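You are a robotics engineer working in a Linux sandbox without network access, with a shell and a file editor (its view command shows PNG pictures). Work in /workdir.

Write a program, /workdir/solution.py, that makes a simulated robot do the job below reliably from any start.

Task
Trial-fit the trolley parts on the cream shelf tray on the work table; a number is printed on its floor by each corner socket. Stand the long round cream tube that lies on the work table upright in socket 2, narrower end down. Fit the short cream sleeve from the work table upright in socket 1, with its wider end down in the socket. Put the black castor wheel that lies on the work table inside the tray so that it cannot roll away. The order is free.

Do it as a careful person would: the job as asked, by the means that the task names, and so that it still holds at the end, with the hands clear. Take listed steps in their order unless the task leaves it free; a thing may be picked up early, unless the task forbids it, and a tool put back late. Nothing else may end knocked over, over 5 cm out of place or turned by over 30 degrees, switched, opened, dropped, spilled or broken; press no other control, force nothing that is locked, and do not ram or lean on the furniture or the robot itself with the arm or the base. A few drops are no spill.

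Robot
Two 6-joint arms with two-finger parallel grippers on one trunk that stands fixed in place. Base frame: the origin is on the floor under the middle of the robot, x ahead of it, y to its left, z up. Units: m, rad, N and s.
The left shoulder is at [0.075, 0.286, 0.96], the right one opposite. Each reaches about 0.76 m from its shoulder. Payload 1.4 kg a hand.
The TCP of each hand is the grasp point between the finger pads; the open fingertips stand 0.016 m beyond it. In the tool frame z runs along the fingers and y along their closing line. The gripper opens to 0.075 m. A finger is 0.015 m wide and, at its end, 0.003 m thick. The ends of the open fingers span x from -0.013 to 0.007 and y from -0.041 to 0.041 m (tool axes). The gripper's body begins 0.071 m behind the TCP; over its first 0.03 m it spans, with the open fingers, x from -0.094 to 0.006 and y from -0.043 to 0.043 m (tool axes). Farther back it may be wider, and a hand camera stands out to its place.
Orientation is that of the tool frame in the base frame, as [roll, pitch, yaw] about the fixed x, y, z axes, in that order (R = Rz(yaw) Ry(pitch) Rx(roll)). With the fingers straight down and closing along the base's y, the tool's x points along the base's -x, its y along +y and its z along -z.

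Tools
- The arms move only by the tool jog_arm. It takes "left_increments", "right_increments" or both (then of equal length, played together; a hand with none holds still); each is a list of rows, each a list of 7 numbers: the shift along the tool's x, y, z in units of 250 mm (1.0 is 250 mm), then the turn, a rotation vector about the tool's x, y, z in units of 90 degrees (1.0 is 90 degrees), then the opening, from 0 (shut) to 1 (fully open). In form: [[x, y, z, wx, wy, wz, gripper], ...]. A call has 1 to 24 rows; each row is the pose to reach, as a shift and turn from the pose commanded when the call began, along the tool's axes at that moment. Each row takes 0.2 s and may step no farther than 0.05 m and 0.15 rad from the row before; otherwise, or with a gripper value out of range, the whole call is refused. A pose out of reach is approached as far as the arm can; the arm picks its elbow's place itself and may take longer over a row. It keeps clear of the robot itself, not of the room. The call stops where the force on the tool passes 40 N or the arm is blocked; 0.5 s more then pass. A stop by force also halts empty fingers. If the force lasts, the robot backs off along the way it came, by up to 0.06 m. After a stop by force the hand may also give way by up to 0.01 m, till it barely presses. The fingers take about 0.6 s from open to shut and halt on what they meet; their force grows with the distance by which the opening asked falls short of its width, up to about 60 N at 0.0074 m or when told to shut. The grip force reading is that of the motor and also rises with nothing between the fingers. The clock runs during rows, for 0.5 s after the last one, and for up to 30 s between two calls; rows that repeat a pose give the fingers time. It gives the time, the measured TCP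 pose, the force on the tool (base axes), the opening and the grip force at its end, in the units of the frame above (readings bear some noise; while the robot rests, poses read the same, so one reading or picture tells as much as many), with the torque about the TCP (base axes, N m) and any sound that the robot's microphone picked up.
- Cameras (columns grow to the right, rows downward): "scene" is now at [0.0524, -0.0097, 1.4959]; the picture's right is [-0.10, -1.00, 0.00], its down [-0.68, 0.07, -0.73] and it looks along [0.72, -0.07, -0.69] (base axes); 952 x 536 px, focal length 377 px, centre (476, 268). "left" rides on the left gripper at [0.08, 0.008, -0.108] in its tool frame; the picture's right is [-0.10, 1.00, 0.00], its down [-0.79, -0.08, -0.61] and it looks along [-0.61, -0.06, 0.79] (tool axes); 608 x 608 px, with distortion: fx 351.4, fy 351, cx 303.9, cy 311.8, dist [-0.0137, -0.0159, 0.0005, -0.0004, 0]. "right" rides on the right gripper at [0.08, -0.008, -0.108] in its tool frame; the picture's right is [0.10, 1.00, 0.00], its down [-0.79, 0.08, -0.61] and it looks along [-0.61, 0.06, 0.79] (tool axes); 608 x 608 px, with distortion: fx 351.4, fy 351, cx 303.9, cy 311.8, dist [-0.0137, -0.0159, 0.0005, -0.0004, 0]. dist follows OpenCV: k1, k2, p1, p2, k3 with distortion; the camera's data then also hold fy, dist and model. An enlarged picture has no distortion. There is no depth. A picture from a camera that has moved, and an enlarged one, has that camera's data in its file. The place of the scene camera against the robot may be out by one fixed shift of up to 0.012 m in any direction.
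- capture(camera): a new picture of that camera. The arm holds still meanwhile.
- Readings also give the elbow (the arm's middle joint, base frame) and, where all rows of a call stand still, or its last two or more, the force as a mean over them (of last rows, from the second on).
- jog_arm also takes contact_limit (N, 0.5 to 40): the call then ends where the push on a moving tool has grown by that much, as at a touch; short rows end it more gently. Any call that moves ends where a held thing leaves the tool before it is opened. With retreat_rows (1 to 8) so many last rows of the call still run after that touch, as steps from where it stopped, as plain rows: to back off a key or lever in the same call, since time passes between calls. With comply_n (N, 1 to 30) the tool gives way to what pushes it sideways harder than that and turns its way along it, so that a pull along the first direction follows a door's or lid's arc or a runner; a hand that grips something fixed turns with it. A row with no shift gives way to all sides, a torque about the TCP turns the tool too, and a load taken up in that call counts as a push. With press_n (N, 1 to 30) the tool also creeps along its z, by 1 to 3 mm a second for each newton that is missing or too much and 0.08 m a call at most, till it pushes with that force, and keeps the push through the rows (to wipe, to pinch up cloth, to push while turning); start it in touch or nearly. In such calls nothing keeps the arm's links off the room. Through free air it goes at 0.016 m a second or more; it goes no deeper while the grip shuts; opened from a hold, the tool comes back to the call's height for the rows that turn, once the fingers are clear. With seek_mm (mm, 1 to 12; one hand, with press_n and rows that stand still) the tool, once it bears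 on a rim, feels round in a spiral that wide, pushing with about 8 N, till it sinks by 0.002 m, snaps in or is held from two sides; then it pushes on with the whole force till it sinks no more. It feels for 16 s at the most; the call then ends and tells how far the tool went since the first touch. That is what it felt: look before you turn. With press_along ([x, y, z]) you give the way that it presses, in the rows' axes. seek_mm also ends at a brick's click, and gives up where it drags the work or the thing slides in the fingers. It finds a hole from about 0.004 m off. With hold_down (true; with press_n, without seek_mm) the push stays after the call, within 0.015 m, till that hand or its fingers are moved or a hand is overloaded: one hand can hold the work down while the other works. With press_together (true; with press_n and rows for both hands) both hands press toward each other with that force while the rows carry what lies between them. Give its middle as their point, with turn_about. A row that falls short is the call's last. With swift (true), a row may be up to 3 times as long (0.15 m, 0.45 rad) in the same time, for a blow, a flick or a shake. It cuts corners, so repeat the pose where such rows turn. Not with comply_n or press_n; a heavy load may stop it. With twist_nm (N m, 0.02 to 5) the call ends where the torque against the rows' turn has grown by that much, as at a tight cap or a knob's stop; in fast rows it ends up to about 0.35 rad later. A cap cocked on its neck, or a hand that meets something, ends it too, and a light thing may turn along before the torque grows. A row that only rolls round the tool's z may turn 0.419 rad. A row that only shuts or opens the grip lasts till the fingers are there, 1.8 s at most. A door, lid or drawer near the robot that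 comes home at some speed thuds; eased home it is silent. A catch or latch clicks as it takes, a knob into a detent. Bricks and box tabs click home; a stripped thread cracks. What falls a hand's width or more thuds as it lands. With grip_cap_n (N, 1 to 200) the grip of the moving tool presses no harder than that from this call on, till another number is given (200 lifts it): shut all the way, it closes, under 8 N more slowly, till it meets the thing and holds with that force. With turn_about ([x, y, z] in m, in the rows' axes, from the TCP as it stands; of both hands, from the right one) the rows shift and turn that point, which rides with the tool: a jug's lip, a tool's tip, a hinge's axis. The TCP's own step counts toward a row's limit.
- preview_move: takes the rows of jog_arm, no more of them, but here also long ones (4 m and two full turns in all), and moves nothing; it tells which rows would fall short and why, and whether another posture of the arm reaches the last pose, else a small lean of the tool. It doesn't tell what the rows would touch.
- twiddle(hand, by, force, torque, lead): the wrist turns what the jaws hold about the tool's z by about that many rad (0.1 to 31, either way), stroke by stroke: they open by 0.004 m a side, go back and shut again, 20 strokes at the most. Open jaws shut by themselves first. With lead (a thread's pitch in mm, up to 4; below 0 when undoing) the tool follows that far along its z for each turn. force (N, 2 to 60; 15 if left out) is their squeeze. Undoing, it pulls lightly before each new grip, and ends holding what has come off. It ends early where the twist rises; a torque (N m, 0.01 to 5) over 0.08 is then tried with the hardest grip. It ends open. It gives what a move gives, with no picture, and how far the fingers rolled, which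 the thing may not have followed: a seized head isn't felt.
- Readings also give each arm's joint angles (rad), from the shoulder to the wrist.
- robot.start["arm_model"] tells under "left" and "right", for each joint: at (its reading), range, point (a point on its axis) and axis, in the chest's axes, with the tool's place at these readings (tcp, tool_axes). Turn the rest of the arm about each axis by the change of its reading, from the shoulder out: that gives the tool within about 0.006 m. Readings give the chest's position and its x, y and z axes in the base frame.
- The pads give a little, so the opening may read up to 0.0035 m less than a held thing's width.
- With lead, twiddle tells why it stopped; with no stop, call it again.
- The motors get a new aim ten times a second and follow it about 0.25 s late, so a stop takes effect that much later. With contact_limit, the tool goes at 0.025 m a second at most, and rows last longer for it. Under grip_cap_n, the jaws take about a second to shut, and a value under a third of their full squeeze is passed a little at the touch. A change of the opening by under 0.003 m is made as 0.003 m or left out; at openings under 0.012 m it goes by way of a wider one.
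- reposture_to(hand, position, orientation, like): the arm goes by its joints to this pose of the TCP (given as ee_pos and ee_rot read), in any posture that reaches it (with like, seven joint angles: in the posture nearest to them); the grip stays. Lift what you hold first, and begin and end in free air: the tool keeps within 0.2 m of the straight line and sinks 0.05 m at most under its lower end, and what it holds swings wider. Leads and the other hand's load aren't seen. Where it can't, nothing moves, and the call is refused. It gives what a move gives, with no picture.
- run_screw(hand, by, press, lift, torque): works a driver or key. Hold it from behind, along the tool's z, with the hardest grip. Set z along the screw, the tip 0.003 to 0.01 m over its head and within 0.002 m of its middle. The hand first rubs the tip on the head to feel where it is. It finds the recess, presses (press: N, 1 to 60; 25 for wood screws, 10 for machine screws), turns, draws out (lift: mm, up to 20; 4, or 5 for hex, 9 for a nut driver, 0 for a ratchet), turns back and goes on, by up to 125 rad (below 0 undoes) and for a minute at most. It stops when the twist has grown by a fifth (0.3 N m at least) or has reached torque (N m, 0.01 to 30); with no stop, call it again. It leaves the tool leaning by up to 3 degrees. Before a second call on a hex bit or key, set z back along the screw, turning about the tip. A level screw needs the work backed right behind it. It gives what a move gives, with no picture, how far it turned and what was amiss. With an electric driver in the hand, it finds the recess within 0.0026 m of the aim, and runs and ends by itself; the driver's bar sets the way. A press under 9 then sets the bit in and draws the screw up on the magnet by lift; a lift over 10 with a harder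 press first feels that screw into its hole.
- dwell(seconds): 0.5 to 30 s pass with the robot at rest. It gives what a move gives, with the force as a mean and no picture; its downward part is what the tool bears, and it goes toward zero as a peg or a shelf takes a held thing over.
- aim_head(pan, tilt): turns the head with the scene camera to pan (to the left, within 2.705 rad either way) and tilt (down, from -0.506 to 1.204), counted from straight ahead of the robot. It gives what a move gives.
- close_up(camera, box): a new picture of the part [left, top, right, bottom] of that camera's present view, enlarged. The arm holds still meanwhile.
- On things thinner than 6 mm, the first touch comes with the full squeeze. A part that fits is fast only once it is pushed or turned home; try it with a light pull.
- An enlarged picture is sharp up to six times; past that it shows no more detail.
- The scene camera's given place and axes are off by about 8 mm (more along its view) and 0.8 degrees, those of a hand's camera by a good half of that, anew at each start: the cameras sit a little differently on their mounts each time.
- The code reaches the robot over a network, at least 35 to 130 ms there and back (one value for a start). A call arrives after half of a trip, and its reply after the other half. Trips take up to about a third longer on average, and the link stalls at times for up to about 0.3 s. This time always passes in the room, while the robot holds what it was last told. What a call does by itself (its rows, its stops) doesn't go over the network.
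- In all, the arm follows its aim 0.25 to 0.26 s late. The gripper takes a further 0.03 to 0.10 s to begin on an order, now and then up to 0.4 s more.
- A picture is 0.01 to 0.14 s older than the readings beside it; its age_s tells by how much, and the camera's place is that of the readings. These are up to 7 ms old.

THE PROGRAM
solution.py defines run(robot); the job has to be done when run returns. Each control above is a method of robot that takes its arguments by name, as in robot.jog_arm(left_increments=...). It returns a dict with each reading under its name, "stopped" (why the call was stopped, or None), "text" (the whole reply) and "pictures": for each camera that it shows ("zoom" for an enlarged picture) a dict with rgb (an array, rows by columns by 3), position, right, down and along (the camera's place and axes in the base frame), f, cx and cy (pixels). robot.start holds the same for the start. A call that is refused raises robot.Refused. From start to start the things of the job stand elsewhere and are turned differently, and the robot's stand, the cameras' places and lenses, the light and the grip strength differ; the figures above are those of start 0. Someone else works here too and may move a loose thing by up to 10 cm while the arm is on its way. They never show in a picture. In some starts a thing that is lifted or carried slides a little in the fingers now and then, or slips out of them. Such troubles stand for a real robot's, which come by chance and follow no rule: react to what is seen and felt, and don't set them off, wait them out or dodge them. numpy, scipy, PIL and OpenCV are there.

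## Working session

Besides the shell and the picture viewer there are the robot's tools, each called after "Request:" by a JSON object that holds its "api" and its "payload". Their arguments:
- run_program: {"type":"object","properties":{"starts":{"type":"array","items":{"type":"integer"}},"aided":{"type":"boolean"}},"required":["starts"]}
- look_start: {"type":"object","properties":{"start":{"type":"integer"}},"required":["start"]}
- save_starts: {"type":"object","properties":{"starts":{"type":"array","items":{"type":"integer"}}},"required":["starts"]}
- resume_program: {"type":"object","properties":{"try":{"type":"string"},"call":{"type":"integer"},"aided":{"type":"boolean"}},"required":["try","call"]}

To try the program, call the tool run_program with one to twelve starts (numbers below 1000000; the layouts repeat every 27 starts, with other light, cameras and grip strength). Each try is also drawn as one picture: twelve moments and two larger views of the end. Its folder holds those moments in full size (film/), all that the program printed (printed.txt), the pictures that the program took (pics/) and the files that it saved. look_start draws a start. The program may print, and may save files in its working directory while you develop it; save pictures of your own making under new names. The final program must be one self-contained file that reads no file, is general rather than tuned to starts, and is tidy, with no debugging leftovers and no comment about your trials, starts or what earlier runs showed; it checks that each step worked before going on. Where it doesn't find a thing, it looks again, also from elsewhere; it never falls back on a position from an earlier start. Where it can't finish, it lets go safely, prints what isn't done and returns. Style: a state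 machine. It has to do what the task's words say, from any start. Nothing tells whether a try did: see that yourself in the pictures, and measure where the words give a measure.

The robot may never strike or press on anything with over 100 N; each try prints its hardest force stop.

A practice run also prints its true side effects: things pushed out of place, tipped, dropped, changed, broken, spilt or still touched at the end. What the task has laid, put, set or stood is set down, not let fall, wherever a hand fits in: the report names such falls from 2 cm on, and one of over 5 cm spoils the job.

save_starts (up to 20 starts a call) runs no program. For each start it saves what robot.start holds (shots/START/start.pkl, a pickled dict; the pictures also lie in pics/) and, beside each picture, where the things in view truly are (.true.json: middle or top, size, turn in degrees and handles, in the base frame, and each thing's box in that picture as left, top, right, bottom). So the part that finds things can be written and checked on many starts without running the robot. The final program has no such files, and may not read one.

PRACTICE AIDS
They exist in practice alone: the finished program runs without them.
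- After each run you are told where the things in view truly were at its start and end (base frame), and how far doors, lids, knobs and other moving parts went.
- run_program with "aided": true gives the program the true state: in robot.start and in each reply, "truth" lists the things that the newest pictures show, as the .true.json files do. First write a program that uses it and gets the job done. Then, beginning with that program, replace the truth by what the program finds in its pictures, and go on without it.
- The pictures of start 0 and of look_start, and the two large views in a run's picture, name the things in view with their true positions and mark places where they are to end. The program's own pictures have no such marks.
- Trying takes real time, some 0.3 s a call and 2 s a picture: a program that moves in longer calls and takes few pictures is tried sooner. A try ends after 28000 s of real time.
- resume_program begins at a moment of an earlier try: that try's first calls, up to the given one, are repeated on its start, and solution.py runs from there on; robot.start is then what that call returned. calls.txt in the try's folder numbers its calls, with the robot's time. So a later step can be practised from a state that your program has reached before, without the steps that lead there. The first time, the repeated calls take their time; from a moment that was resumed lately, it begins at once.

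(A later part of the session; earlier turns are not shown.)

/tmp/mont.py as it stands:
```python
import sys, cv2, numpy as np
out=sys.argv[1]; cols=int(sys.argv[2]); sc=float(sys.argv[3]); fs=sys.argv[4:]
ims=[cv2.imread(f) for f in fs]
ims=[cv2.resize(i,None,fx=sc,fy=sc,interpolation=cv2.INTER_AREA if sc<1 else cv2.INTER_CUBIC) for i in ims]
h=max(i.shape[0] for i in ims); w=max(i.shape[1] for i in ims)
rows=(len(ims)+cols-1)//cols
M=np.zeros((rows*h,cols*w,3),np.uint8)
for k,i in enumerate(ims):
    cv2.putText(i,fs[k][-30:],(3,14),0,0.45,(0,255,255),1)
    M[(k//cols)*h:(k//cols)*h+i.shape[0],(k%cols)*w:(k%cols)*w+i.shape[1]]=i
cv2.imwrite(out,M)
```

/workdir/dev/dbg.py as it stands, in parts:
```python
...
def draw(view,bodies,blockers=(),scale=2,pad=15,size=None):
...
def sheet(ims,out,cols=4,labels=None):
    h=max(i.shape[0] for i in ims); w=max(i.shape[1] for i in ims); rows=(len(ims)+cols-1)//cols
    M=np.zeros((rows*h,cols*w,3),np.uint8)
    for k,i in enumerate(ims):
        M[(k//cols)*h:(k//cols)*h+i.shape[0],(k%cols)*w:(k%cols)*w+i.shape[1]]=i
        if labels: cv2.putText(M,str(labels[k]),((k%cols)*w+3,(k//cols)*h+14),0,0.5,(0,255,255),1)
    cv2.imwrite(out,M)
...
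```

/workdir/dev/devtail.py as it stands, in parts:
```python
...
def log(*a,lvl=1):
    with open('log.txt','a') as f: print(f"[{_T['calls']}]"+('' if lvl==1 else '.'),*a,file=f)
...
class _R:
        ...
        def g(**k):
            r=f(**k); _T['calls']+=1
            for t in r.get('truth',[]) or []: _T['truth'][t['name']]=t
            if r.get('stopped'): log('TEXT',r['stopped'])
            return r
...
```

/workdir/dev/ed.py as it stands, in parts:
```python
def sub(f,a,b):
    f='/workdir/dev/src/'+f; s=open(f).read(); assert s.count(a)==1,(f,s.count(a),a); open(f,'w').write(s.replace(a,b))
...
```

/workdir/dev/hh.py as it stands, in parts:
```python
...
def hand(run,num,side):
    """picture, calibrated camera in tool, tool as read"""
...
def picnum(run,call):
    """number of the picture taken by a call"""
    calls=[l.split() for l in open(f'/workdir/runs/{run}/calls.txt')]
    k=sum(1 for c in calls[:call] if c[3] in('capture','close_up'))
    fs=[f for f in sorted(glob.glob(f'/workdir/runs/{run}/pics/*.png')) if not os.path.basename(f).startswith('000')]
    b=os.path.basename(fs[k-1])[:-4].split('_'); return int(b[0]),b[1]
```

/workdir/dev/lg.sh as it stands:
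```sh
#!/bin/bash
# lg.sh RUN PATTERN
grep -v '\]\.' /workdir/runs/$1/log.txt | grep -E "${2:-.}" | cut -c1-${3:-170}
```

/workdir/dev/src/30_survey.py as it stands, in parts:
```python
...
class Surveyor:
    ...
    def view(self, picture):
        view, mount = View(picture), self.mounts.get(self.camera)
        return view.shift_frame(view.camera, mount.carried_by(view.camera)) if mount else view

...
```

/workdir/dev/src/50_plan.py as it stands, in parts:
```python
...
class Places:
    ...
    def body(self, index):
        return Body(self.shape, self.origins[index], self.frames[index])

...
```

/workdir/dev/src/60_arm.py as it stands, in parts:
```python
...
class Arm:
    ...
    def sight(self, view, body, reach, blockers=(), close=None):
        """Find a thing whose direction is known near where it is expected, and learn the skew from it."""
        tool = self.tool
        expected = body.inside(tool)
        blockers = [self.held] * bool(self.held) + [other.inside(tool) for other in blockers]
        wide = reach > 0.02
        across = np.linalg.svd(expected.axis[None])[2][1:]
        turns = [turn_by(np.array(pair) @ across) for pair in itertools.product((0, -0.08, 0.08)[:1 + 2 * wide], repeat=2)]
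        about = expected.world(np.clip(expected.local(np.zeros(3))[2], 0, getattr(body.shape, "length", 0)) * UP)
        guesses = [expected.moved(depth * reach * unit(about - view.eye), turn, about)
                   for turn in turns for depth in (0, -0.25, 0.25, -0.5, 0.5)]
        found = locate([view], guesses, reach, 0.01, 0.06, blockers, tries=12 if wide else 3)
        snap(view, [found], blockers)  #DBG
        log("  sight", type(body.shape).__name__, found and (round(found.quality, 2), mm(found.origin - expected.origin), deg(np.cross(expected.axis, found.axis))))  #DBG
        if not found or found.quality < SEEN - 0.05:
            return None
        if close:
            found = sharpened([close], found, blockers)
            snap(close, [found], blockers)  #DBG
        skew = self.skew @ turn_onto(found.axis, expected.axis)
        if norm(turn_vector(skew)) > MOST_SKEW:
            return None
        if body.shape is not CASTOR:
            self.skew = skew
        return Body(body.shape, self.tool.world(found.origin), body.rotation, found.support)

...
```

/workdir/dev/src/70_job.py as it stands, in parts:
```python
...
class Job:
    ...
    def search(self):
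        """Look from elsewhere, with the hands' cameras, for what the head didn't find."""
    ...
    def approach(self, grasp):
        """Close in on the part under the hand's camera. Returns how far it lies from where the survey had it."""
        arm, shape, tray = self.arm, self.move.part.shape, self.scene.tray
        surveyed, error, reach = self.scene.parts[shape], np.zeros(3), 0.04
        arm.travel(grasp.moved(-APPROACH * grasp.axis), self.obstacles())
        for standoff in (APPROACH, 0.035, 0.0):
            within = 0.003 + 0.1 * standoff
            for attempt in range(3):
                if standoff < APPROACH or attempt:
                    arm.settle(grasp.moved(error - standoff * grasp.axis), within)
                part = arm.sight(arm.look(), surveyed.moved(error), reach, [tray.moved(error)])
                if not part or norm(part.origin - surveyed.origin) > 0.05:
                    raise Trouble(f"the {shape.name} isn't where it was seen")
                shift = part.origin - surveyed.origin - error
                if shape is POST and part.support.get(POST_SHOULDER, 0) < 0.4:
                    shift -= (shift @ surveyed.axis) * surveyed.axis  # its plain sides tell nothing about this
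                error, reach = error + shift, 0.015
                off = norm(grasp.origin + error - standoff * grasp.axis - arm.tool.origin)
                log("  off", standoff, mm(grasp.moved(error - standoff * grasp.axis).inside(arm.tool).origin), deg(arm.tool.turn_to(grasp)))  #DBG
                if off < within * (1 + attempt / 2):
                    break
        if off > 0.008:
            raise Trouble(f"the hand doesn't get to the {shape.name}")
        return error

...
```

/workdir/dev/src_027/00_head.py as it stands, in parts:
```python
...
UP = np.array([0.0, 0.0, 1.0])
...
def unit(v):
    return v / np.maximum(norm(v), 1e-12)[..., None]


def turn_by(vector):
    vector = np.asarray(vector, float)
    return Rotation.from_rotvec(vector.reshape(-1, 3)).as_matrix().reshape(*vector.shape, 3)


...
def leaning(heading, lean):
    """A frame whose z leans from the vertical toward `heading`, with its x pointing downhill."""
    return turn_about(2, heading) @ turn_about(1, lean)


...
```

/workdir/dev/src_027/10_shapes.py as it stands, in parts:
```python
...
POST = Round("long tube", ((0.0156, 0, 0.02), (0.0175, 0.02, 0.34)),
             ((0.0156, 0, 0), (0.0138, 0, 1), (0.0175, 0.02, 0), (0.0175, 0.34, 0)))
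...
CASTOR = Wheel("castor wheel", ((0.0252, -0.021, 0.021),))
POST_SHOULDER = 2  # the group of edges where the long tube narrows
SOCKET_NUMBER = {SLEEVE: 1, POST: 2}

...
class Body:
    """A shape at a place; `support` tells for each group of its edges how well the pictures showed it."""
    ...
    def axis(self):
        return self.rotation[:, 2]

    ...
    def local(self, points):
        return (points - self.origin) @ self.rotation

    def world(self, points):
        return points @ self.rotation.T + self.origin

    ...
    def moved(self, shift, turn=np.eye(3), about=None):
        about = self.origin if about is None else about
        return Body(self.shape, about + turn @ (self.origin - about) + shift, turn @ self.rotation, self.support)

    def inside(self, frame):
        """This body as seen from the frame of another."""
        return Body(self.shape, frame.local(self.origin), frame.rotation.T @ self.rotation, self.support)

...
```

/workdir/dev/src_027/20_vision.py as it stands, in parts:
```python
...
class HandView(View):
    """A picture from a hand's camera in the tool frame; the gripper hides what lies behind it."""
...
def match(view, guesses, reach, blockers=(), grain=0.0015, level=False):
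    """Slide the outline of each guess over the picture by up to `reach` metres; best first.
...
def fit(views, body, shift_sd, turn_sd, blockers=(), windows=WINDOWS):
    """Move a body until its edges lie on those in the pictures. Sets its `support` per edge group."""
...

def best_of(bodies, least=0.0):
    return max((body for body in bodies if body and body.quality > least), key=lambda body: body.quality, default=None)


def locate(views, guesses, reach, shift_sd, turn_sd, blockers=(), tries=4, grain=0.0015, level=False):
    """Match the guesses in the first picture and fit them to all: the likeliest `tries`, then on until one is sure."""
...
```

Request:
{"api": "run_program", "payload": {"starts": [114,2,9,7,22], "aided": true}}

```text
start 114: the program ran to its end; ended at 278 s after 174 calls; force stops 0; side effects: post was dropped, not set down; picture: runs/028_start114/film.png
truly, at the start (base frame, m): trolley post middle [0.652, -0.321, 0.777], turned -124.0 degrees; shelf tray socket number 2 top [0.525, -0.095, 0.785], turned -87.0 degrees; castor middle [0.496, -0.335, 0.768], turned 140.0 degrees; shelf tray top [0.764, 0.085, 0.771], turned -87.0 degrees; castor wheel middle [0.473, -0.352, 0.799], turned to 57.9 degrees (shut 0.0, open 360.0); castor wheel middle [0.463, -0.359, 0.778], turned to 58.6 degrees (shut 0.0, open 360.0); castor swivel middle [0.474, -0.35, 0.784], turned to -8.3 degrees (shut 0.0, open 360.0)
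truly, at the end (base frame, m): trolley post middle [0.715, 0.005, 0.789], turned -62.0 degrees; shelf tray socket number 2 top [0.525, -0.095, 0.785], turned -87.0 degrees; shelf tray top [0.764, 0.085, 0.771], turned -87.0 degrees; short sleeve middle [0.533, 0.142, 0.787], turned 168.0 degrees; shelf tray socket number 1 top [0.504, 0.234, 0.785], turned -87.0 degrees
truly, parts that move: castor wheel turns from 0 (shut) to 360 (open) degrees: 57.9 at the start, 57.9 to 58.6 on the way, 57.9 at the end; castor swivel turns from 0 (shut) to 360 (open) degrees: -8.3 at the start, -8.3 to -8.3 on the way, -8.3 at the end
pick: the long tube isn't where it was seen
pick: the long tube left the fingers
pick: dropped short sleeve
pick: dropped long tube

start 2: the program ran to its end; ended at 157 s after 94 calls; force stops 0; side effects: none; picture: runs/028_start2/film.png
truly, at the start (base frame, m): trolley post middle [0.452, -0.371, 0.777], turned -124.0 degrees; shelf tray socket number 2 top [0.82, -0.206, 0.785], turned -6.0 degrees; castor middle [0.296, -0.385, 0.768], turned 140.0 degrees; shelf tray top [0.68, 0.059, 0.771], turned -6.0 degrees; short sleeve middle [0.427, 0.275, 0.787], turned -103.0 degrees; shelf tray socket number 1 top [0.492, -0.174, 0.785], turned -6.0 degrees; castor wheel middle [0.273, -0.402, 0.799], turned to 57.9 degrees (shut 0.0, open 360.0); castor swivel middle [0.274, -0.4, 0.784], turned to -8.3 degrees (shut 0.0, open 360.0); castor wheel middle [0.263, -0.409, 0.778], turned to 58.6 degrees (shut 0.0, open 360.0)
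truly, at the end (base frame, m): trolley post middle [0.452, -0.371, 0.777], turned -124.0 degrees; shelf tray socket number 2 top [0.82, -0.206, 0.785], turned -6.0 degrees; castor middle [0.296, -0.385, 0.768], turned 140.0 degrees; shelf tray top [0.68, 0.059, 0.771], turned -6.0 degrees; short sleeve middle [0.776, 0.144, 0.787], turned -103.0 degrees; shelf tray socket number 1 top [0.492, -0.174, 0.785], turned -6.0 degrees; castor wheel middle [0.273, -0.402, 0.799], turned to 57.9 degrees (shut 0.0, open 360.0); castor wheel middle [0.263, -0.409, 0.778], turned to 58.6 degrees (shut 0.0, open 360.0); castor swivel middle [0.274, -0.4, 0.784], turned to -8.3 degrees (shut 0.0, open 360.0)
truly, parts that move: castor wheel turns from 0 (shut) to 360 (open) degrees: 57.9 at the start, 57.9 to 58.6 on the way, 58.6 at the end; castor swivel turns from 0 (shut) to 360 (open) degrees: -8.3 at the start, -8.3 to -8.3 on the way, -8.3 at the end
NOMOVE long tube
pick: dropped short sleeve
pick: dropped short sleeve

start 9: the program ran to its end; ended at 249 s after 148 calls; force stops 0; side effects: post was dropped, not set down; picture: runs/028_start9/film.png
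truly, at the start (base frame, m): trolley post middle [0.452, -0.371, 0.777], turned -124.0 degrees; shelf tray socket number 2 top [0.471, 0.283, 0.785], turned -174.0 degrees; castor middle [0.296, -0.385, 0.768], turned 140.0 degrees; shelf tray top [0.662, 0.053, 0.771], turned -174.0 degrees; short sleeve middle [0.36, 0.191, 0.787], turned -5.0 degrees; castor wheel middle [0.273, -0.402, 0.799], turned to 57.9 degrees (shut 0.0, open 360.0); castor swivel middle [0.274, -0.4, 0.784], turned to -8.3 degrees (shut 0.0, open 360.0); castor wheel middle [0.263, -0.409, 0.778], turned to 58.6 degrees (shut 0.0, open 360.0)
truly, at the end (base frame, m): trolley post middle [0.548, -0.147, 0.817], turned 88.0 degrees; shelf tray socket number 2 top [0.471, 0.283, 0.785], turned -174.0 degrees; castor middle [0.296, -0.385, 0.768], turned 140.0 degrees; shelf tray top [0.662, 0.053, 0.771], turned -174.0 degrees; short sleeve middle [0.36, 0.191, 0.787], turned -5.0 degrees; shelf tray socket number 1 top [0.799, 0.319, 0.785], turned -174.0 degrees; castor wheel middle [0.273, -0.402, 0.799], turned to 57.9 degrees (shut 0.0, open 360.0); castor wheel middle [0.263, -0.409, 0.778], turned to 58.6 degrees (shut 0.0, open 360.0); castor swivel middle [0.274, -0.4, 0.784], turned to -8.3 degrees (shut 0.0, open 360.0)
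truly, parts that move: castor wheel turns from 0 (shut) to 360 (open) degrees: 57.9 at the start, 57.9 to 58.6 on the way, 58.6 at the end; castor swivel turns from 0 (shut) to 360 (open) degrees: -8.3 at the start, -8.3 to -8.3 on the way, -8.3 at the end
pick: the long tube left the fingers
pick: dropped long tube
NOMOVE short sleeve
pick: dropped long tube
pick: the long tube isn't where it was seen

start 7: the program ran to its end; ended at 32 s after 20 calls; force stops 0; side effects: none; picture: runs/028_start7/film.png
truly, at the start (base frame, m): trolley post middle [0.452, -0.471, 0.777], turned -124.0 degrees; shelf tray socket number 2 top [0.8, 0.175, 0.785], turned 91.0 degrees; castor middle [0.296, -0.485, 0.768], turned 140.0 degrees; shelf tray top [0.553, 0.005, 0.771], turned 91.0 degrees; short sleeve middle [0.449, 0.259, 0.787], turned 3.0 degrees; shelf tray socket number 1 top [0.806, -0.155, 0.785], turned 91.0 degrees; castor wheel middle [0.273, -0.502, 0.799], turned to 57.9 degrees (shut 0.0, open 360.0); castor swivel middle [0.274, -0.5, 0.784], turned to -8.3 degrees (shut 0.0, open 360.0); castor wheel middle [0.262, -0.509, 0.778], turned to 58.6 degrees (shut 0.0, open 360.0); shelf tray middle [0.553, 0.005, 0.783], turned 91.0 degrees
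truly, at the end (base frame, m): trolley post middle [0.452, -0.471, 0.777], turned -124.0 degrees; shelf tray socket number 2 top [0.8, 0.175, 0.785], turned 91.0 degrees; castor middle [0.296, -0.485, 0.768], turned 140.0 degrees; shelf tray top [0.553, 0.005, 0.771], turned 91.0 degrees; short sleeve middle [0.449, 0.259, 0.787], turned 3.0 degrees; shelf tray socket number 1 top [0.806, -0.155, 0.785], turned 91.0 degrees; castor wheel middle [0.273, -0.502, 0.799], turned to 57.9 degrees (shut 0.0, open 360.0); castor wheel middle [0.262, -0.509, 0.778], turned to 58.6 degrees (shut 0.0, open 360.0); castor swivel middle [0.274, -0.5, 0.784], turned to -8.3 degrees (shut 0.0, open 360.0)
truly, parts that move: castor wheel turns from 0 (shut) to 360 (open) degrees: 57.9 at the start, 57.9 to 58.6 on the way, 58.6 at the end; castor swivel turns from 0 (shut) to 360 (open) degrees: -8.3 at the start, -8.3 to -8.3 on the way, -8.3 at the end
NOMOVE long tube
NOMOVE short sleeve

start 22: the program ran to its end; ended at 291 s after 184 calls; force stops 0; side effects: none; picture: runs/028_start22/film.png
truly, at the start (base frame, m): trolley post middle [0.602, -0.321, 0.777], turned -124.0 degrees; shelf tray socket number 2 top [0.432, -0.139, 0.785], turned -89.0 degrees; castor middle [0.446, -0.335, 0.768], turned 140.0 degrees; shelf tray top [0.678, 0.032, 0.771], turned -89.0 degrees; short sleeve middle [0.587, 0.291, 0.787], turned 45.0 degrees; shelf tray socket number 1 top [0.424, 0.191, 0.785], turned -89.0 degrees; castor wheel middle [0.423, -0.352, 0.799], turned to 57.9 degrees (shut 0.0, open 360.0); castor wheel middle [0.413, -0.359, 0.778], turned to 58.6 degrees (shut 0.0, open 360.0); castor swivel middle [0.424, -0.35, 0.784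], turned to -8.3 degrees (shut 0.0, open 360.0)
truly, at the end (base frame, m): trolley post middle [0.569, -0.064, 0.807], turned 101.0 degrees; shelf tray socket number 2 top [0.431, -0.139, 0.785], turned -89.0 degrees; castor middle [0.446, -0.335, 0.768], turned 140.0 degrees; shelf tray top [0.677, 0.032, 0.771], turned -89.0 degrees; short sleeve middle [0.637, 0.046, 0.787], turned -135.0 degrees; shelf tray socket number 1 top [0.423, 0.191, 0.785], turned -89.0 degrees
truly, parts that move: castor wheel turns from 0 (shut) to 360 (open) degrees: 57.9 at the start, 57.9 to 58.6 on the way, 58.6 at the end; castor swivel turns from 0 (shut) to 360 (open) degrees: -8.3 at the start, -8.3 to -8.3 on the way, -8.3 at the end
pick: dropped long tube
pick: dropped short sleeve
pick: dropped long tube
pick: dropped short sleeve
```

```bash
cd /workdir; for s in 114 2 9 22; do echo "--- $s"; dev/lg.sh 028_start$s 'trolley post [^:]|short sleeve [^:]|TROUBLE|move|NOMOVE|SEARCH' 150 | grep -v -E 'TRUTH|release'; done
```

```text
--- 114
[25]    short sleeve [672.8, 395.6, 786.4] q 0.67 lean 0.3 head 36.8 err [1.8, -2.4, -0.6] 0  [166.2, 165.1, -45.6]
[25]    trolley post [656.4, -323.1, 778.5] q 0.83 lean 90.4 head -33.6 err [4.4, -2.1, 1.5] 90  [-13.9, -130.2, -25.4]
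[25] move long tube right [0.15 0.   2.09 0.2  0.  ] 0.063
[29] TROUBLE the long tube isn't where it was seen
[46]    short sleeve [672.4, 395.4, 786.8] q 0.68 lean 0.1 head 40.6 err [1.4, -2.6, -0.2] 0  [165.9, 164.9, -45.2]
[46]    trolley post [722.2, -378.0, 780.5] q 0.81 lean 90.5 head -43.1 err [3.2, -1.0, 2.5] 90  [69.2, -163.0, -23.2]
[47] move long tube right [0.08 0.   2.3  0.5  0.  ] 0.063
[67] TROUBLE the long tube left the fingers
[82]    short sleeve [672.5, 395.4, 786.8] q 0.67 lean 0.1 head 39.0 err [1.5, -2.6, -0.2] 0  [166.0, 165.0, -45.2]
[82]    trolley post [740.1, -255.2, 777.9] q 0.85 lean 90.3 head -21.6 err [5.1, -2.2, -0.1] 90  [53.2, -93.8, -26.3]
[83] move short sleeve left [0.05 0.01 0.79 0.   1.  ] 0.0592
[104] TROUBLE dropped short sleeve
[125]    short sleeve [533.3, 137.4, 790.1] q 0.62 lean 88.2 head 80.3 err [0.3, -4.6, 3.1] 90  [22.3, -119.6, -15.7]
[125]    trolley post [739.9, -255.2, 778.0] q 0.84 lean 90.3 head -21.6 err [4.9, -2.2, 0.0] 90  [53.1, -93.9, -26.2]
[125] move long tube right [0.08 0.   2.3  0.5  0.  ] 0.063
[149] TROUBLE dropped long tube
[174]    short sleeve [532.0, 137.0, 792.0] q 0.63 lean 87.9 head 80.0 err [-1.0, -5.0, 5.0] 90  [20.8, -120.0, -14.0]
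[174]    trolley post [716.9, 3.0, 791.0] q 0.71 lean 89.9 head 28.5 err [1.9, -2.0, 2.0] 90  [38.7, 20.6, -14.2]
--- 2
[15]    short sleeve [426.7, 270.5, 786.7] q 0.72 lean 0.3 head 28.7 err [-0.3, -4.5, -0.3] 0  [-60.7, 449.6, -45.3]
[15]    trolley post [445.8, -375.5, 776.8] q 0.82 lean 90.2 head -34.5 err [-6.2, -4.5, -0.2] 90  [-509.7, -65.4, -27.6]
[16] NOMOVE long tube
[16] move short sleeve left [0.05 0.01 0.79 0.   1.  ] 0.0592
[34] TROUBLE dropped short sleeve
[54]    short sleeve [614.3, 103.9, 786.7] q 0.71 lean 87.7 head -1.5 err [-2.7, -6.1, -0.3] 90  [100.0, 283.8, -19.4]
[54]    trolley post [445.9, -375.6, 776.7] q 0.8 lean 90.2 head -34.5 err [-6.1, -4.6, -0.3] 90  [-509.7, -65.5, -27.8]
[54] move short sleeve left [0.02 0.   2.09 0.3  0.  ] 0.0592
[73] TROUBLE dropped short sleeve
[94]    short sleeve [774.3, 137.1, 785.8] q 0.63 lean 91.3 head 165.7 err [-1.7, -6.9, -1.2] 90  [312.9, 309.2, -18.6]
[94]    trolley post [445.8, -375.5, 776.8] q 0.81 lean 90.2 head -34.5 err [-6.2, -4.5, -0.2] 90  [-509.9, -65.8, -27.7]
--- 9
[16]    short sleeve [373.6, 193.6, 787.5] q 0.79 lean 0.3 head 15.1 err [13.6, 2.6, 0.5] 0  [-437.7, -132.7, -44.5]
[16]    trolley post [470.6, -366.9, 777.4] q 0.82 lean 90.3 head -33.5 err [18.6, 4.1, 0.4] 90  [-154.7, -560.1, -26.8]
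[17] move long tube right [0.06 0.   1.22 0.   1.  ] 0.063
[30] TROUBLE the long tube left the fingers
[44]    short sleeve [373.4, 193.4, 788.0] q 0.77 lean 0.3 head 11.6 err [13.4, 2.4, 1.0] 0  [-437.9, -132.8, -44.0]
[44]    trolley post [463.8, -365.5, 777.2] q 0.81 lean 90.2 head -33.6 err [18.8, 3.5, -0.8] 90  [-161.2, -558.4, -27.3]
[45] move long tube right [0.06 0.   1.22 0.   1.  ] 0.063
[62] TROUBLE dropped long tube
[87]    short sleeve [373.4, 193.4, 788.0] q 0.78 lean 0.3 head 13.3 err [13.4, 2.4, 1.0] 0  [-438.0, -132.8, -44.0]
[87]    trolley post [574.3, -68.8, 815.7] q 0.7 lean 97.6 head 18.9 err [17.3, 6.2, 0.7] 99  [-68.6, -410.5, 33.3]
[87] NOMOVE short sleeve
[87] move long tube right [0.15 0.   2.09 0.2  0.  ] 0.063
[101] TROUBLE dropped long tube
[126]    short sleeve [373.5, 193.5, 787.8] q 0.77 lean 0.3 head 11.9 err [13.5, 2.5, 0.8] 0  [-437.8, -132.8, -44.2]
[126]    trolley post [566.2, -140.4, 818.5] q 0.7 lean 98.3 head 19.8 err [18.2, 6.6, 1.5] 100  [-75.6, -484.4, 37.9]
[126] move long tube right [0.08 0.   2.09 0.5  0.  ] 0.063
[132] TROUBLE the long tube isn't where it was seen
[147]    short sleeve [373.3, 193.4, 788.1] q 0.78 lean 0.3 head 12.8 err [13.3, 2.4, 1.1] 0  [-437.9, -132.8, -43.9]
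[147]    trolley post [566.0, -140.4, 818.6] q 0.69 lean 98.4 head 19.7 err [18.0, 6.6, 1.6] 100  [-75.8, -484.3, 38.4]
--- 22
[19]    short sleeve [595.0, 297.0, 786.8] q 0.76 lean 0.2 head 16.0 err [8.0, 6.0, -0.2] 0  [162.9, 99.9, -45.2]
[19]    trolley post [609.2, -314.3, 778.0] q 0.8 lean 90.3 head -34.0 err [7.2, 6.7, 1.0] 90  [28.4, -86.5, -26.1]
[20] move long tube right [0.15 0.   2.09 0.2  0.  ] 0.063
[40] TROUBLE dropped long tube
[65]    short sleeve [594.6, 296.8, 787.2] q 0.74 lean 0.2 head 17.5 err [7.6, 5.8, 0.2] 0  [162.4, 99.7, -44.8]
[65]    trolley post [581.9, 11.0, 789.4] q 0.82 lean 90.3 head 50.9 err [6.9, 6.0, 0.4] 90  [34.9, 11.9, -14.8]
[65] move short sleeve left [0.05 0.01 0.61 0.   1.  ] 0.0592
[82] TROUBLE dropped short sleeve
[102]    short sleeve [458.4, 141.9, 791.8] q 0.67 lean 87.4 head 100.2 err [4.4, 4.9, 4.8] 90  [31.1, -81.8, -14.4]
[102]    trolley post [581.7, 11.0, 789.7] q 0.82 lean 90.3 head 50.9 err [6.7, 6.0, 0.7] 90  [34.7, 11.9, -14.4]
[102] move long tube right [0.15 0.   2.09 0.2  0.  ] 0.063
[117] TROUBLE dropped long tube
[145]    short sleeve [457.4, 141.5, 793.6] q 0.7 lean 87.2 head 100.2 err [3.4, 4.5, 6.6] 90  [30.1, -82.1, -12.7]
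[145]    trolley post [578.2, -58.0, 805.1] q 0.75 lean 96.3 head -1.8 err [9.2, 6.0, -1.9] 96  [-30.5, 80.2, 18.8]
[145] move short sleeve left [ 0.02  0.   -1.31  0.3   0.  ] 0.0452
[164] TROUBLE dropped short sleeve
[184]    short sleeve [646.1, 52.1, 785.0] q 0.65 lean 91.3 head 134.2 err [9.1, 6.1, -2.0] 90  [233.9, -163.9, -19.4]
[184]    trolley post [577.0, -57.9, 805.8] q 0.74 lean 96.4 head -1.7 err [8.0, 6.1, -1.2] 96  [-31.1, 80.4, 19.7]
```

```bash
cd /workdir; awk -F'[][]' '$2>=126 && $2<=134' runs/028_start9/log.txt | grep -v TRUTH | cut -c1-170; ls runs/028_start9/snap | tail -4; python /tmp/mont.py /tmp/m.png 3 0.55 $(ls runs/028_start9/snap/* | tail -3); for s in 114 2 9 22; do grep -h 'cand' runs/028_start$s/log.txt | awk '{print $1, $3}' | uniq -c | awk '$1>2' | tr '\n' ';'; echo; done
```

```text
[126].    cand short sleeve [(0.77, np.True_), (0.77, np.True_)]
[126] tray [677.0, 58.4, 805.0] 6.8 0.85 {3: 0, 4: 1, 1: 2, 2: 3} from home [-0.1, -0.0, 0.0] -0.0 true [0.662, 0.053, 0.771]
[126]    castor wheel [289.4, -402.8, 788.6] q 0.7 lean 26.3 head 32.5 err [21.4, 2.2, -0.4] None  
[126]    short sleeve [373.5, 193.5, 787.8] q 0.77 lean 0.3 head 11.9 err [13.5, 2.5, 0.8] 0  [-437.8, -132.8, -44.2]
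[126]    trolley post [566.2, -140.4, 818.5] q 0.7 lean 98.3 head 19.8 err [18.2, 6.6, 1.5] 100  [-75.6, -484.4, 37.9]
[126] == CHOOSE
[126] move long tube right [0.08 0.   2.09 0.5  0.  ] 0.063
[126] == PICK
[127].    jog 24 [290.7, 9.0, -52.4] miss [-3.3, 2.2, 1.8] [-4.2, 3.2, -2.3]
[128].    jog 24 [156.7, 332.5, -57.1] miss [-1.3, -1.4, 1.0] [-7.5, -2.1, -0.9]
[129].    jog 2 [-1.9, 17.6, -2.5] miss [-1.2, 0.2, 3.3] [-2.4, -1.7, 1.7]
[130]   sight Round (0.53, [23.5, 5.5, -14.2], [0.9, 1.5, 1.5])
[130]   off 0.08 [0.8, 3.1, 4.5] [-1.2, 1.2, -1.2]
[131].    jog 6 [15.5, 9.0, -46.2] miss [-0.7, -0.6, -0.0] [-3.4, -1.7, 0.8]
[132]   sight Round (0.45, [5.2, -0.3, -3.0], [-0.1, -0.0, -0.1])
[132] TROUBLE the long tube isn't where it was seen
[132] == RECOVER
[133].    jog 1 [0.0, 0.0, 0.0] miss [0.1, 0.0, 0.0] [-4.0, -0.6, -0.4]
[134].    jog 10 [-16.0, -5.3, 97.1] miss [0.0, 0.4, -10.5] [0.1, 0.1, -1.7]
[134] == SURVEY
095_2.jpg
098_3.jpg
130_4.jpg
132_5.jpg
      3 [24]. short;      3 [123]. short;
      4 [53]. short;      3 [93]. short;

      3 [102]. short;      3 [184]. short;
```

View /tmp/m.png

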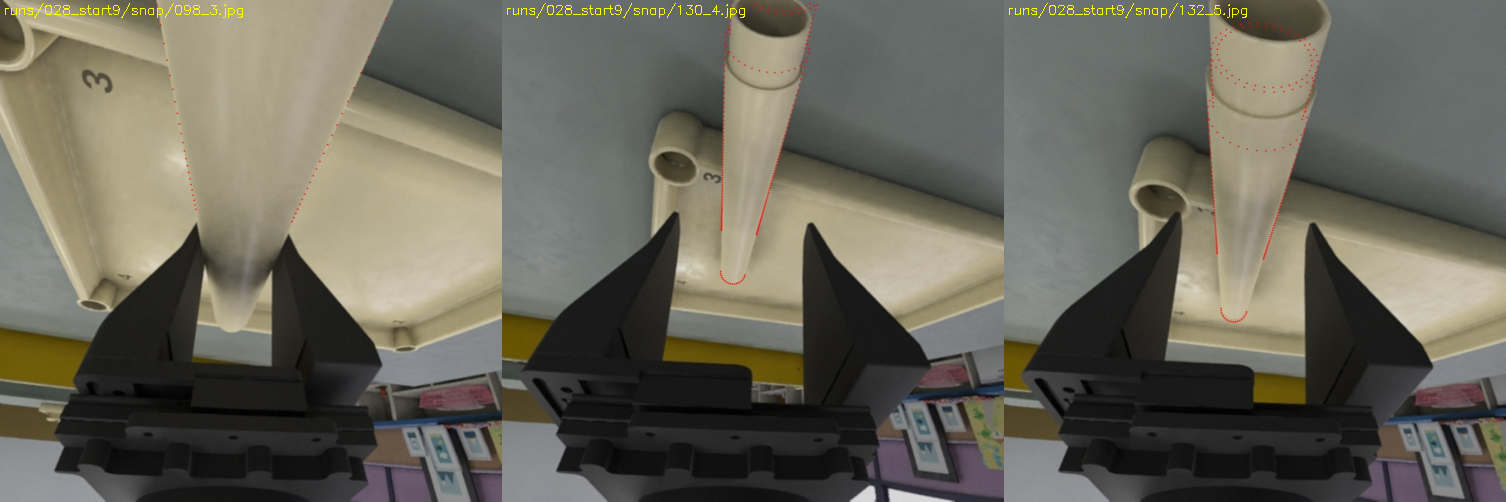

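```bash
cd /workdir; cat dev/hh.py | head -40; head -3 runs/028_start9/log.txt; ls runs/028_start9/pics | grep right | tail -6
```

```text
from dbg import *
import os,re
def hand(run,num,side):
    """picture, calibrated camera in tool, tool as read"""
    p=loadpic(f'/workdir/runs/{run}/pics/{num:03d}_{side}.png'); v=View(p)
    s=1 if side=='left' else -1
    R=np.array([[-.1*s,1,0],[-.79,-.08*s,-.61],[-.61,-.06*s,.79]]); u,_,vt=np.linalg.svd(R); R=u@vt
    cam=pose([.08,.008*s,-.108],R.T); toolR=v.axes.T@R; tool=pose(v.eye-toolR@cam.origin,toolR)
    v0=View(loadpic(f'/workdir/runs/{run}/pics/000_{side}.png')); v0.shift_frame(v0.camera,cam)
    g=[Body(Fingers(.075), d * v0.axes[2], np.eye(3)) for d in (0, -0.007, 0.007, -0.014, 0.014)]
    f=locate([v0], g, 0.018, 0.006, 0.006, tries=3, grain=0.001)
    return p,cam.inside(f),tool
def picnum(run,call):
    """number of the picture taken by a call"""
    calls=[l.split() for l in open(f'/workdir/runs/{run}/calls.txt')]
    k=sum(1 for c in calls[:call] if c[3] in('capture','close_up'))
    fs=[f for f in sorted(glob.glob(f'/workdir/runs/{run}/pics/*.png')) if not os.path.basename(f).startswith('000')]
    b=os.path.basename(fs[k-1])[:-4].split('_'); return int(b[0]),b[1]
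[0] calib left ([-2.1, 1.9, 5.2], 0.93)
[0] calib right ([2.3, -4.9, 0.9], 0.92)
[0] == SURVEY
120_right.json
120_right.png
156_right.json
156_right.png
158_right.json
158_right.png
```

```bash
cd /workdir/dev; cat > t16.py <<'E'
from hh import *
run='028_start9'
ax=leaning(np.radians(19.8),np.radians(98.3)); S=Body(POST,np.array([.5662,-.1404,.8185])-.17*ax[:,2],ax)
ims=[]
for call,err in ((130,np.zeros(3)),(132,np.array([-.003,.005,0]))):
    n,side=picnum(run,call); p,cam,tool=hand(run,n,side); view=HandView(p,cam,.063)
    expected=S.moved(err).inside(tool); reach=.04
    across = np.linalg.svd(expected.axis[None])[2][1:]
    turns = [turn_by(np.array(pair) @ across) for pair in itertools.product((0, -0.08, 0.08), repeat=2)]
    about = expected.world(np.clip(expected.local(np.zeros(3))[2], 0, .34) * UP)
    guesses = [expected.moved(depth * reach * unit(about - view.eye), turn, about) for turn in turns for depth in (0, -0.25, 0.25, -0.5, 0.5)]
    f=locate([view],guesses,reach,.01,.06,tries=12)
    print(call,round(f.quality,2),{k:round(v,2) for k,v in f.support.items()},(expected.local(f.origin)*1000).round())
    t=time.time()
    sl=[fit([view],f.moved(d*f.axis),.01,.06) for d in np.arange(-8,9)*.005]
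    print([(round(b.quality,2),round(expected.local(b.origin)[2]*1000)) for b in sl],time.time()-t)
    b=best_of(sl); print({k:round(v,2) for k,v in b.support.items()},(expected.local(b.origin)*1000).round())
    ims+=[draw(view,[f],size=500),draw(view,[b],size=500)]
sheet(ims,'/tmp/m.png',cols=4)
E
python t16.py
```

```text
130 0.54 {0: 0.26, 1: 0.04, 2: 0.14, 3: 0.49, 4: 0.62, 5: 0.95, 6: 0.92, 7: 0.9} [ -1.   6. -27.]
[(0.62, -67), (0.61, -61), (0.68, -51), (0.59, -50), (0.55, -47), (0.64, -40), (0.54, -35), (0.64, -31), (0.53, -27), (0.67, -20), (0.7, -18), (0.57, -13), (0.47, -7), (0.44, -2), (0.38, 1), (0.37, 4), (0.3, 12)] 0.2972900867462158
{0: 0.39, 1: 0.93, 2: 0.38, 3: 0.08, 4: 0.97, 5: 0.96, 6: 0.96, 7: 0.94} [ -0.   5. -18.]
132 0.74 {0: 0.3, 1: 0.85, 2: 0.33, 3: 0.65, 4: 0.97, 5: 0.96, 6: 0.94, 7: 0.91} [ -1.   0. -18.]
[(0.63, -58), (0.75, -53), (0.78, -48), (0.61, -41), (0.47, -38), (0.6, -32), (0.72, -27), (0.61, -22), (0.73, -18), (0.62, -13), (0.5, -7), (0.44, -2), (0.42, 1), (0.39, 4), (0.32, 13), (0.32, 19), (0.32, 24)] 0.2890646457672119
{5: 0.76, 6: 0.79} [ -2.   1. -48.]
```

View /tmp/m.png

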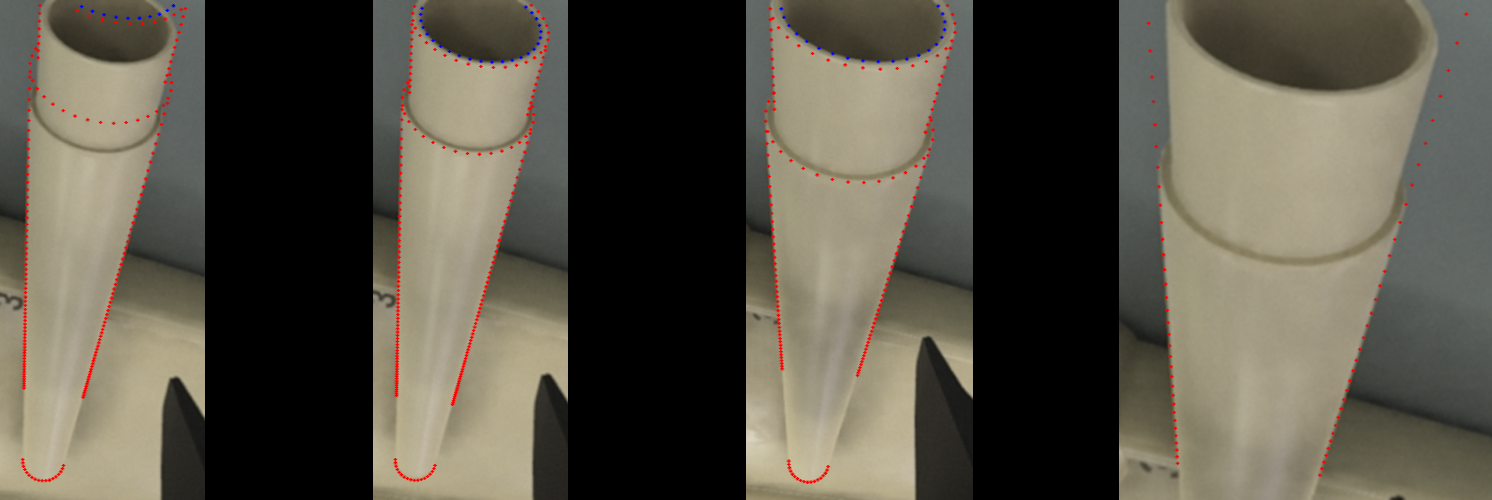

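```bash
cd /workdir; cat > /tmp/e.py <<'E'
import sys; sys.path.insert(0,'/workdir/dev')
from ed import *
sub('10_shapes.py','''POST_SHOULDER = 2  # the group of edges where the long tube narrows
''','''POST_FOOT = (1, 2)  # the groups of edges at the long tube's bore and where it narrows
''')
open('/workdir/dev/src/20_vision.py').read()
sub('20_vision.py','''def best_of(bodies, least=0.0):''','''def shows_foot(tube):
    return max(tube.support.get(group, 0) for group in POST_FOOT) > 0.4


def with_foot_fitted(view, tube, blockers):
    """The long tube's plain sides fit anywhere along it, so it is slid until its narrow end fits too, if that is in view."""
    slid = [fit([view], tube.moved(by * tube.axis), 0.01, 0.06, blockers) for by in np.arange(-7, 8) * 0.004]
    return max([tube, *filter(shows_foot, slid)], key=lambda body: (body.quality - 0.4) * len(body.support))


def best_of(bodies, least=0.0):''')
sub('60_arm.py','''tries=12 if wide else 3)
''','''tries=12 if wide else 3)
        if found and body.shape is POST and not shows_foot(found):
            found = with_foot_fitted(view, found, blockers)
''')
sub('70_job.py','''                if shape is POST and part.support.get(POST_SHOULDER, 0) < 0.4:
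                    shift -= (shift @ surveyed.axis) * surveyed.axis  # its plain sides tell nothing about this
''','''                if shape is POST and not shows_foot(part):
                    shift -= (shift @ surveyed.axis) * surveyed.axis
''')
E
python /tmp/e.py; dev/build.sh; cd dev; cat > t17.py <<'E'
# replay all approach sights of the post: does the foot search agree with the logged shift?
from hh import *
import collections
out=[]
for run in sys.argv[1:]:
    L=open(f'/workdir/runs/{run}/log.txt').read().split('\n'); S=None; state=''; shape=''
    for l in L:
        m=re.match(r'\[(\d+)\] +trolley post \[(.*?)\] q .* lean (\S+) head (\S+) err',l)
        if m:
            ax=leaning(np.radians(float(m[4])),np.radians(float(m[3]))); S=Body(POST,np.array(eval(m[2]))/1000-.17*ax[:,2],ax)
        if ' move ' in l: shape=l.split()[2]; g=re.search(r'\[(.*?)\]',l[6:])[1].split(); row=[]; out.append((run,g[0],g[2],row))
        if '==' in l: state=l.split()[-1]
        m=re.match(r'\[(\d+)\] +sight Round',l)
        if m and shape=='long' and state=='PICK':
            n,side=picnum(run,int(m[1])); p,cam,tool=hand(run,n,side); view=HandView(p,cam,.063)
            expected=S.inside(tool); reach=.04
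            across = np.linalg.svd(expected.axis[None])[2][1:]
            turns = [turn_by(np.array(pair) @ across) for pair in itertools.product((0, -0.08, 0.08), repeat=2)]
            about = expected.world(np.clip(expected.local(np.zeros(3))[2], 0, .34) * UP)
            guesses = [expected.moved(depth * reach * unit(about - view.eye), turn, about) for turn in turns for depth in (0, -0.25, 0.25, -0.5, 0.5)]
            f=locate([view],guesses,reach,.01,.06,tries=12)
            s=f'{f.quality:.2f}/{expected.local(f.origin)[2]*1000:.0f}'+('F' if shows_foot(f) else '')
            if not shows_foot(f):
                b=with_foot_fitted(view,f,())
                if b is not f: s+=f'->{b.quality:.2f}/{expected.local(b.origin)[2]*1000:.0f}F'
            row.append(s)
for o in out:
    if o[3]: print(o[0],o[1],o[2],' '.join(o[3]))
E
(python t17.py 028_start114 028_start9 028_start22 027_start134 027_start109 > /tmp/a.txt &  python t17.py 027_start110 027_start120 027_start124 027_start126 027_start129 027_start131 > /tmp/b.txt; wait); cat /tmp/a.txt /tmp/b.txt
```

```text
1944 ../solution.py
028_start114 0.15 2.09 0.27/6
028_start114 0.08 2.3 0.81/-3F 0.80/-2F 0.80/-4F 0.72/-3F 0.78/-5F
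028_start114 0.08 2.3 0.82/-7F 0.81/-5F 0.81/-5F 0.83/-6F 0.70/-7F 0.84/-7F
028_start9 0.06 1.22 0.92/-16F 0.90/-15F 0.92/-16F 0.92/-16F
028_start9 0.06 1.22 0.92/-17F 0.92/-16F 0.92/-16F 0.91/-17F
028_start9 0.15 2.09 0.95/-11 0.73/9 0.65/24
028_start9 0.08 2.09 0.54/-27->0.68/-18F 0.64/-26->0.74/-19F
028_start22 0.15 2.09 0.90/4->0.75/28F 0.72/26F 0.79/22->0.83/47F 0.48/25->0.92/46F 0.51/28F
028_start22 0.15 2.09 0.97/-18->0.96/2F 0.80/16 0.75/15
027_start134 0.08 2.3 0.79/4F 0.75/3F 0.77/3F 0.68/2F
027_start134 0.06 1.22 0.93/1F 0.93/-1F 0.92/-2F
027_start134 0.08 2.09 0.80/8F 0.70/3->0.79/6F 0.70/3->0.78/5F
027_start134 0.06 1.22 0.90/18F 0.92/17F 0.92/15F 0.89/14F
027_start109 0.15 1.83 0.97/-5F 0.97/-7F 0.97/-23->0.96/-0F 0.98/-26 0.97/9
027_start109 0.06 1.15 0.90/-13F 0.92/-13F 0.92/-14F 0.92/-15F
027_start110 0.06 1.22 0.92/-5F 0.92/-4F 0.91/-2F
027_start120 0.06 1.22 0.93/-16F 0.91/-16F 0.90/-16F 0.90/-15F
027_start124 0.15 2.09 0.98/-18->0.98/4F 0.98/-18->0.97/8F 0.88/12 0.79/-8 0.80/-9 0.80/-7
027_start124 0.06 1.22 0.92/-11F 0.93/-11F 0.94/-11F 0.90/-11F
027_start126 0.06 1.22 0.93/4F 0.91/4F 0.91/5F
027_start126 0.08 2.3 0.79/8F 0.80/8F 0.81/10F 0.79/10F 0.76/11F
027_start126 0.06 1.22 0.91/-9F 0.92/-9F 0.92/-8F 0.92/-8F
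027_start129 0.06 1.22 0.91/-8F 0.91/-7F 0.92/-8F
027_start131 0.15 2.09 0.97/-18->0.96/7F 0.98/23 0.78/13
027_start131 0.15 2.09 0.98/10F 0.97/-0->0.97/12F 0.90/20 0.77/-1
027_start131 0.06 1.15 0.91/7F 0.94/5F 0.92/4F
```

```bash
cd /workdir/dev; sed -e 's/            row.append(s)/            row.append(s)\n            if g[0]=="0.15" and len(ims)<12: ims.append(cv2.resize(draw(view,[f if shows_foot(f) else b],pad=700,scale=1),(380,380))); labs.append(run[-3:]+" "+s+" "+str({k:round(v,1) for k,v in (f if shows_foot(f) else b).support.items() if k<3}))/' -e 's/^out=\[\]/out=[];ims=[];labs=[]/' t17.py > t18.py; echo "sheet(ims,'/tmp/m.png',cols=4,labels=labs);print(labs)" >> t18.py; python t18.py 028_start22 027_start124 | tail -1
```

```text
['t22 0.90/4->0.75/28F {1: 0.5, 2: 0.8}', 't22 0.72/26F {1: 0.5}', 't22 0.79/22->0.83/47F {0: 0.6, 2: 0.5}', 't22 0.48/25->0.92/46F {2: 0.7}', 't22 0.51/28F {1: 0.4}', 't22 0.97/-18->0.96/2F {2: 1.0}', 't22 0.80/16 {}', 't22 0.75/15 {}', '124 0.98/-18->0.98/4F {2: 1.0}', '124 0.98/-18->0.97/8F {2: 1.0}', '124 0.88/12 {}', '124 0.79/-8 {}']
```

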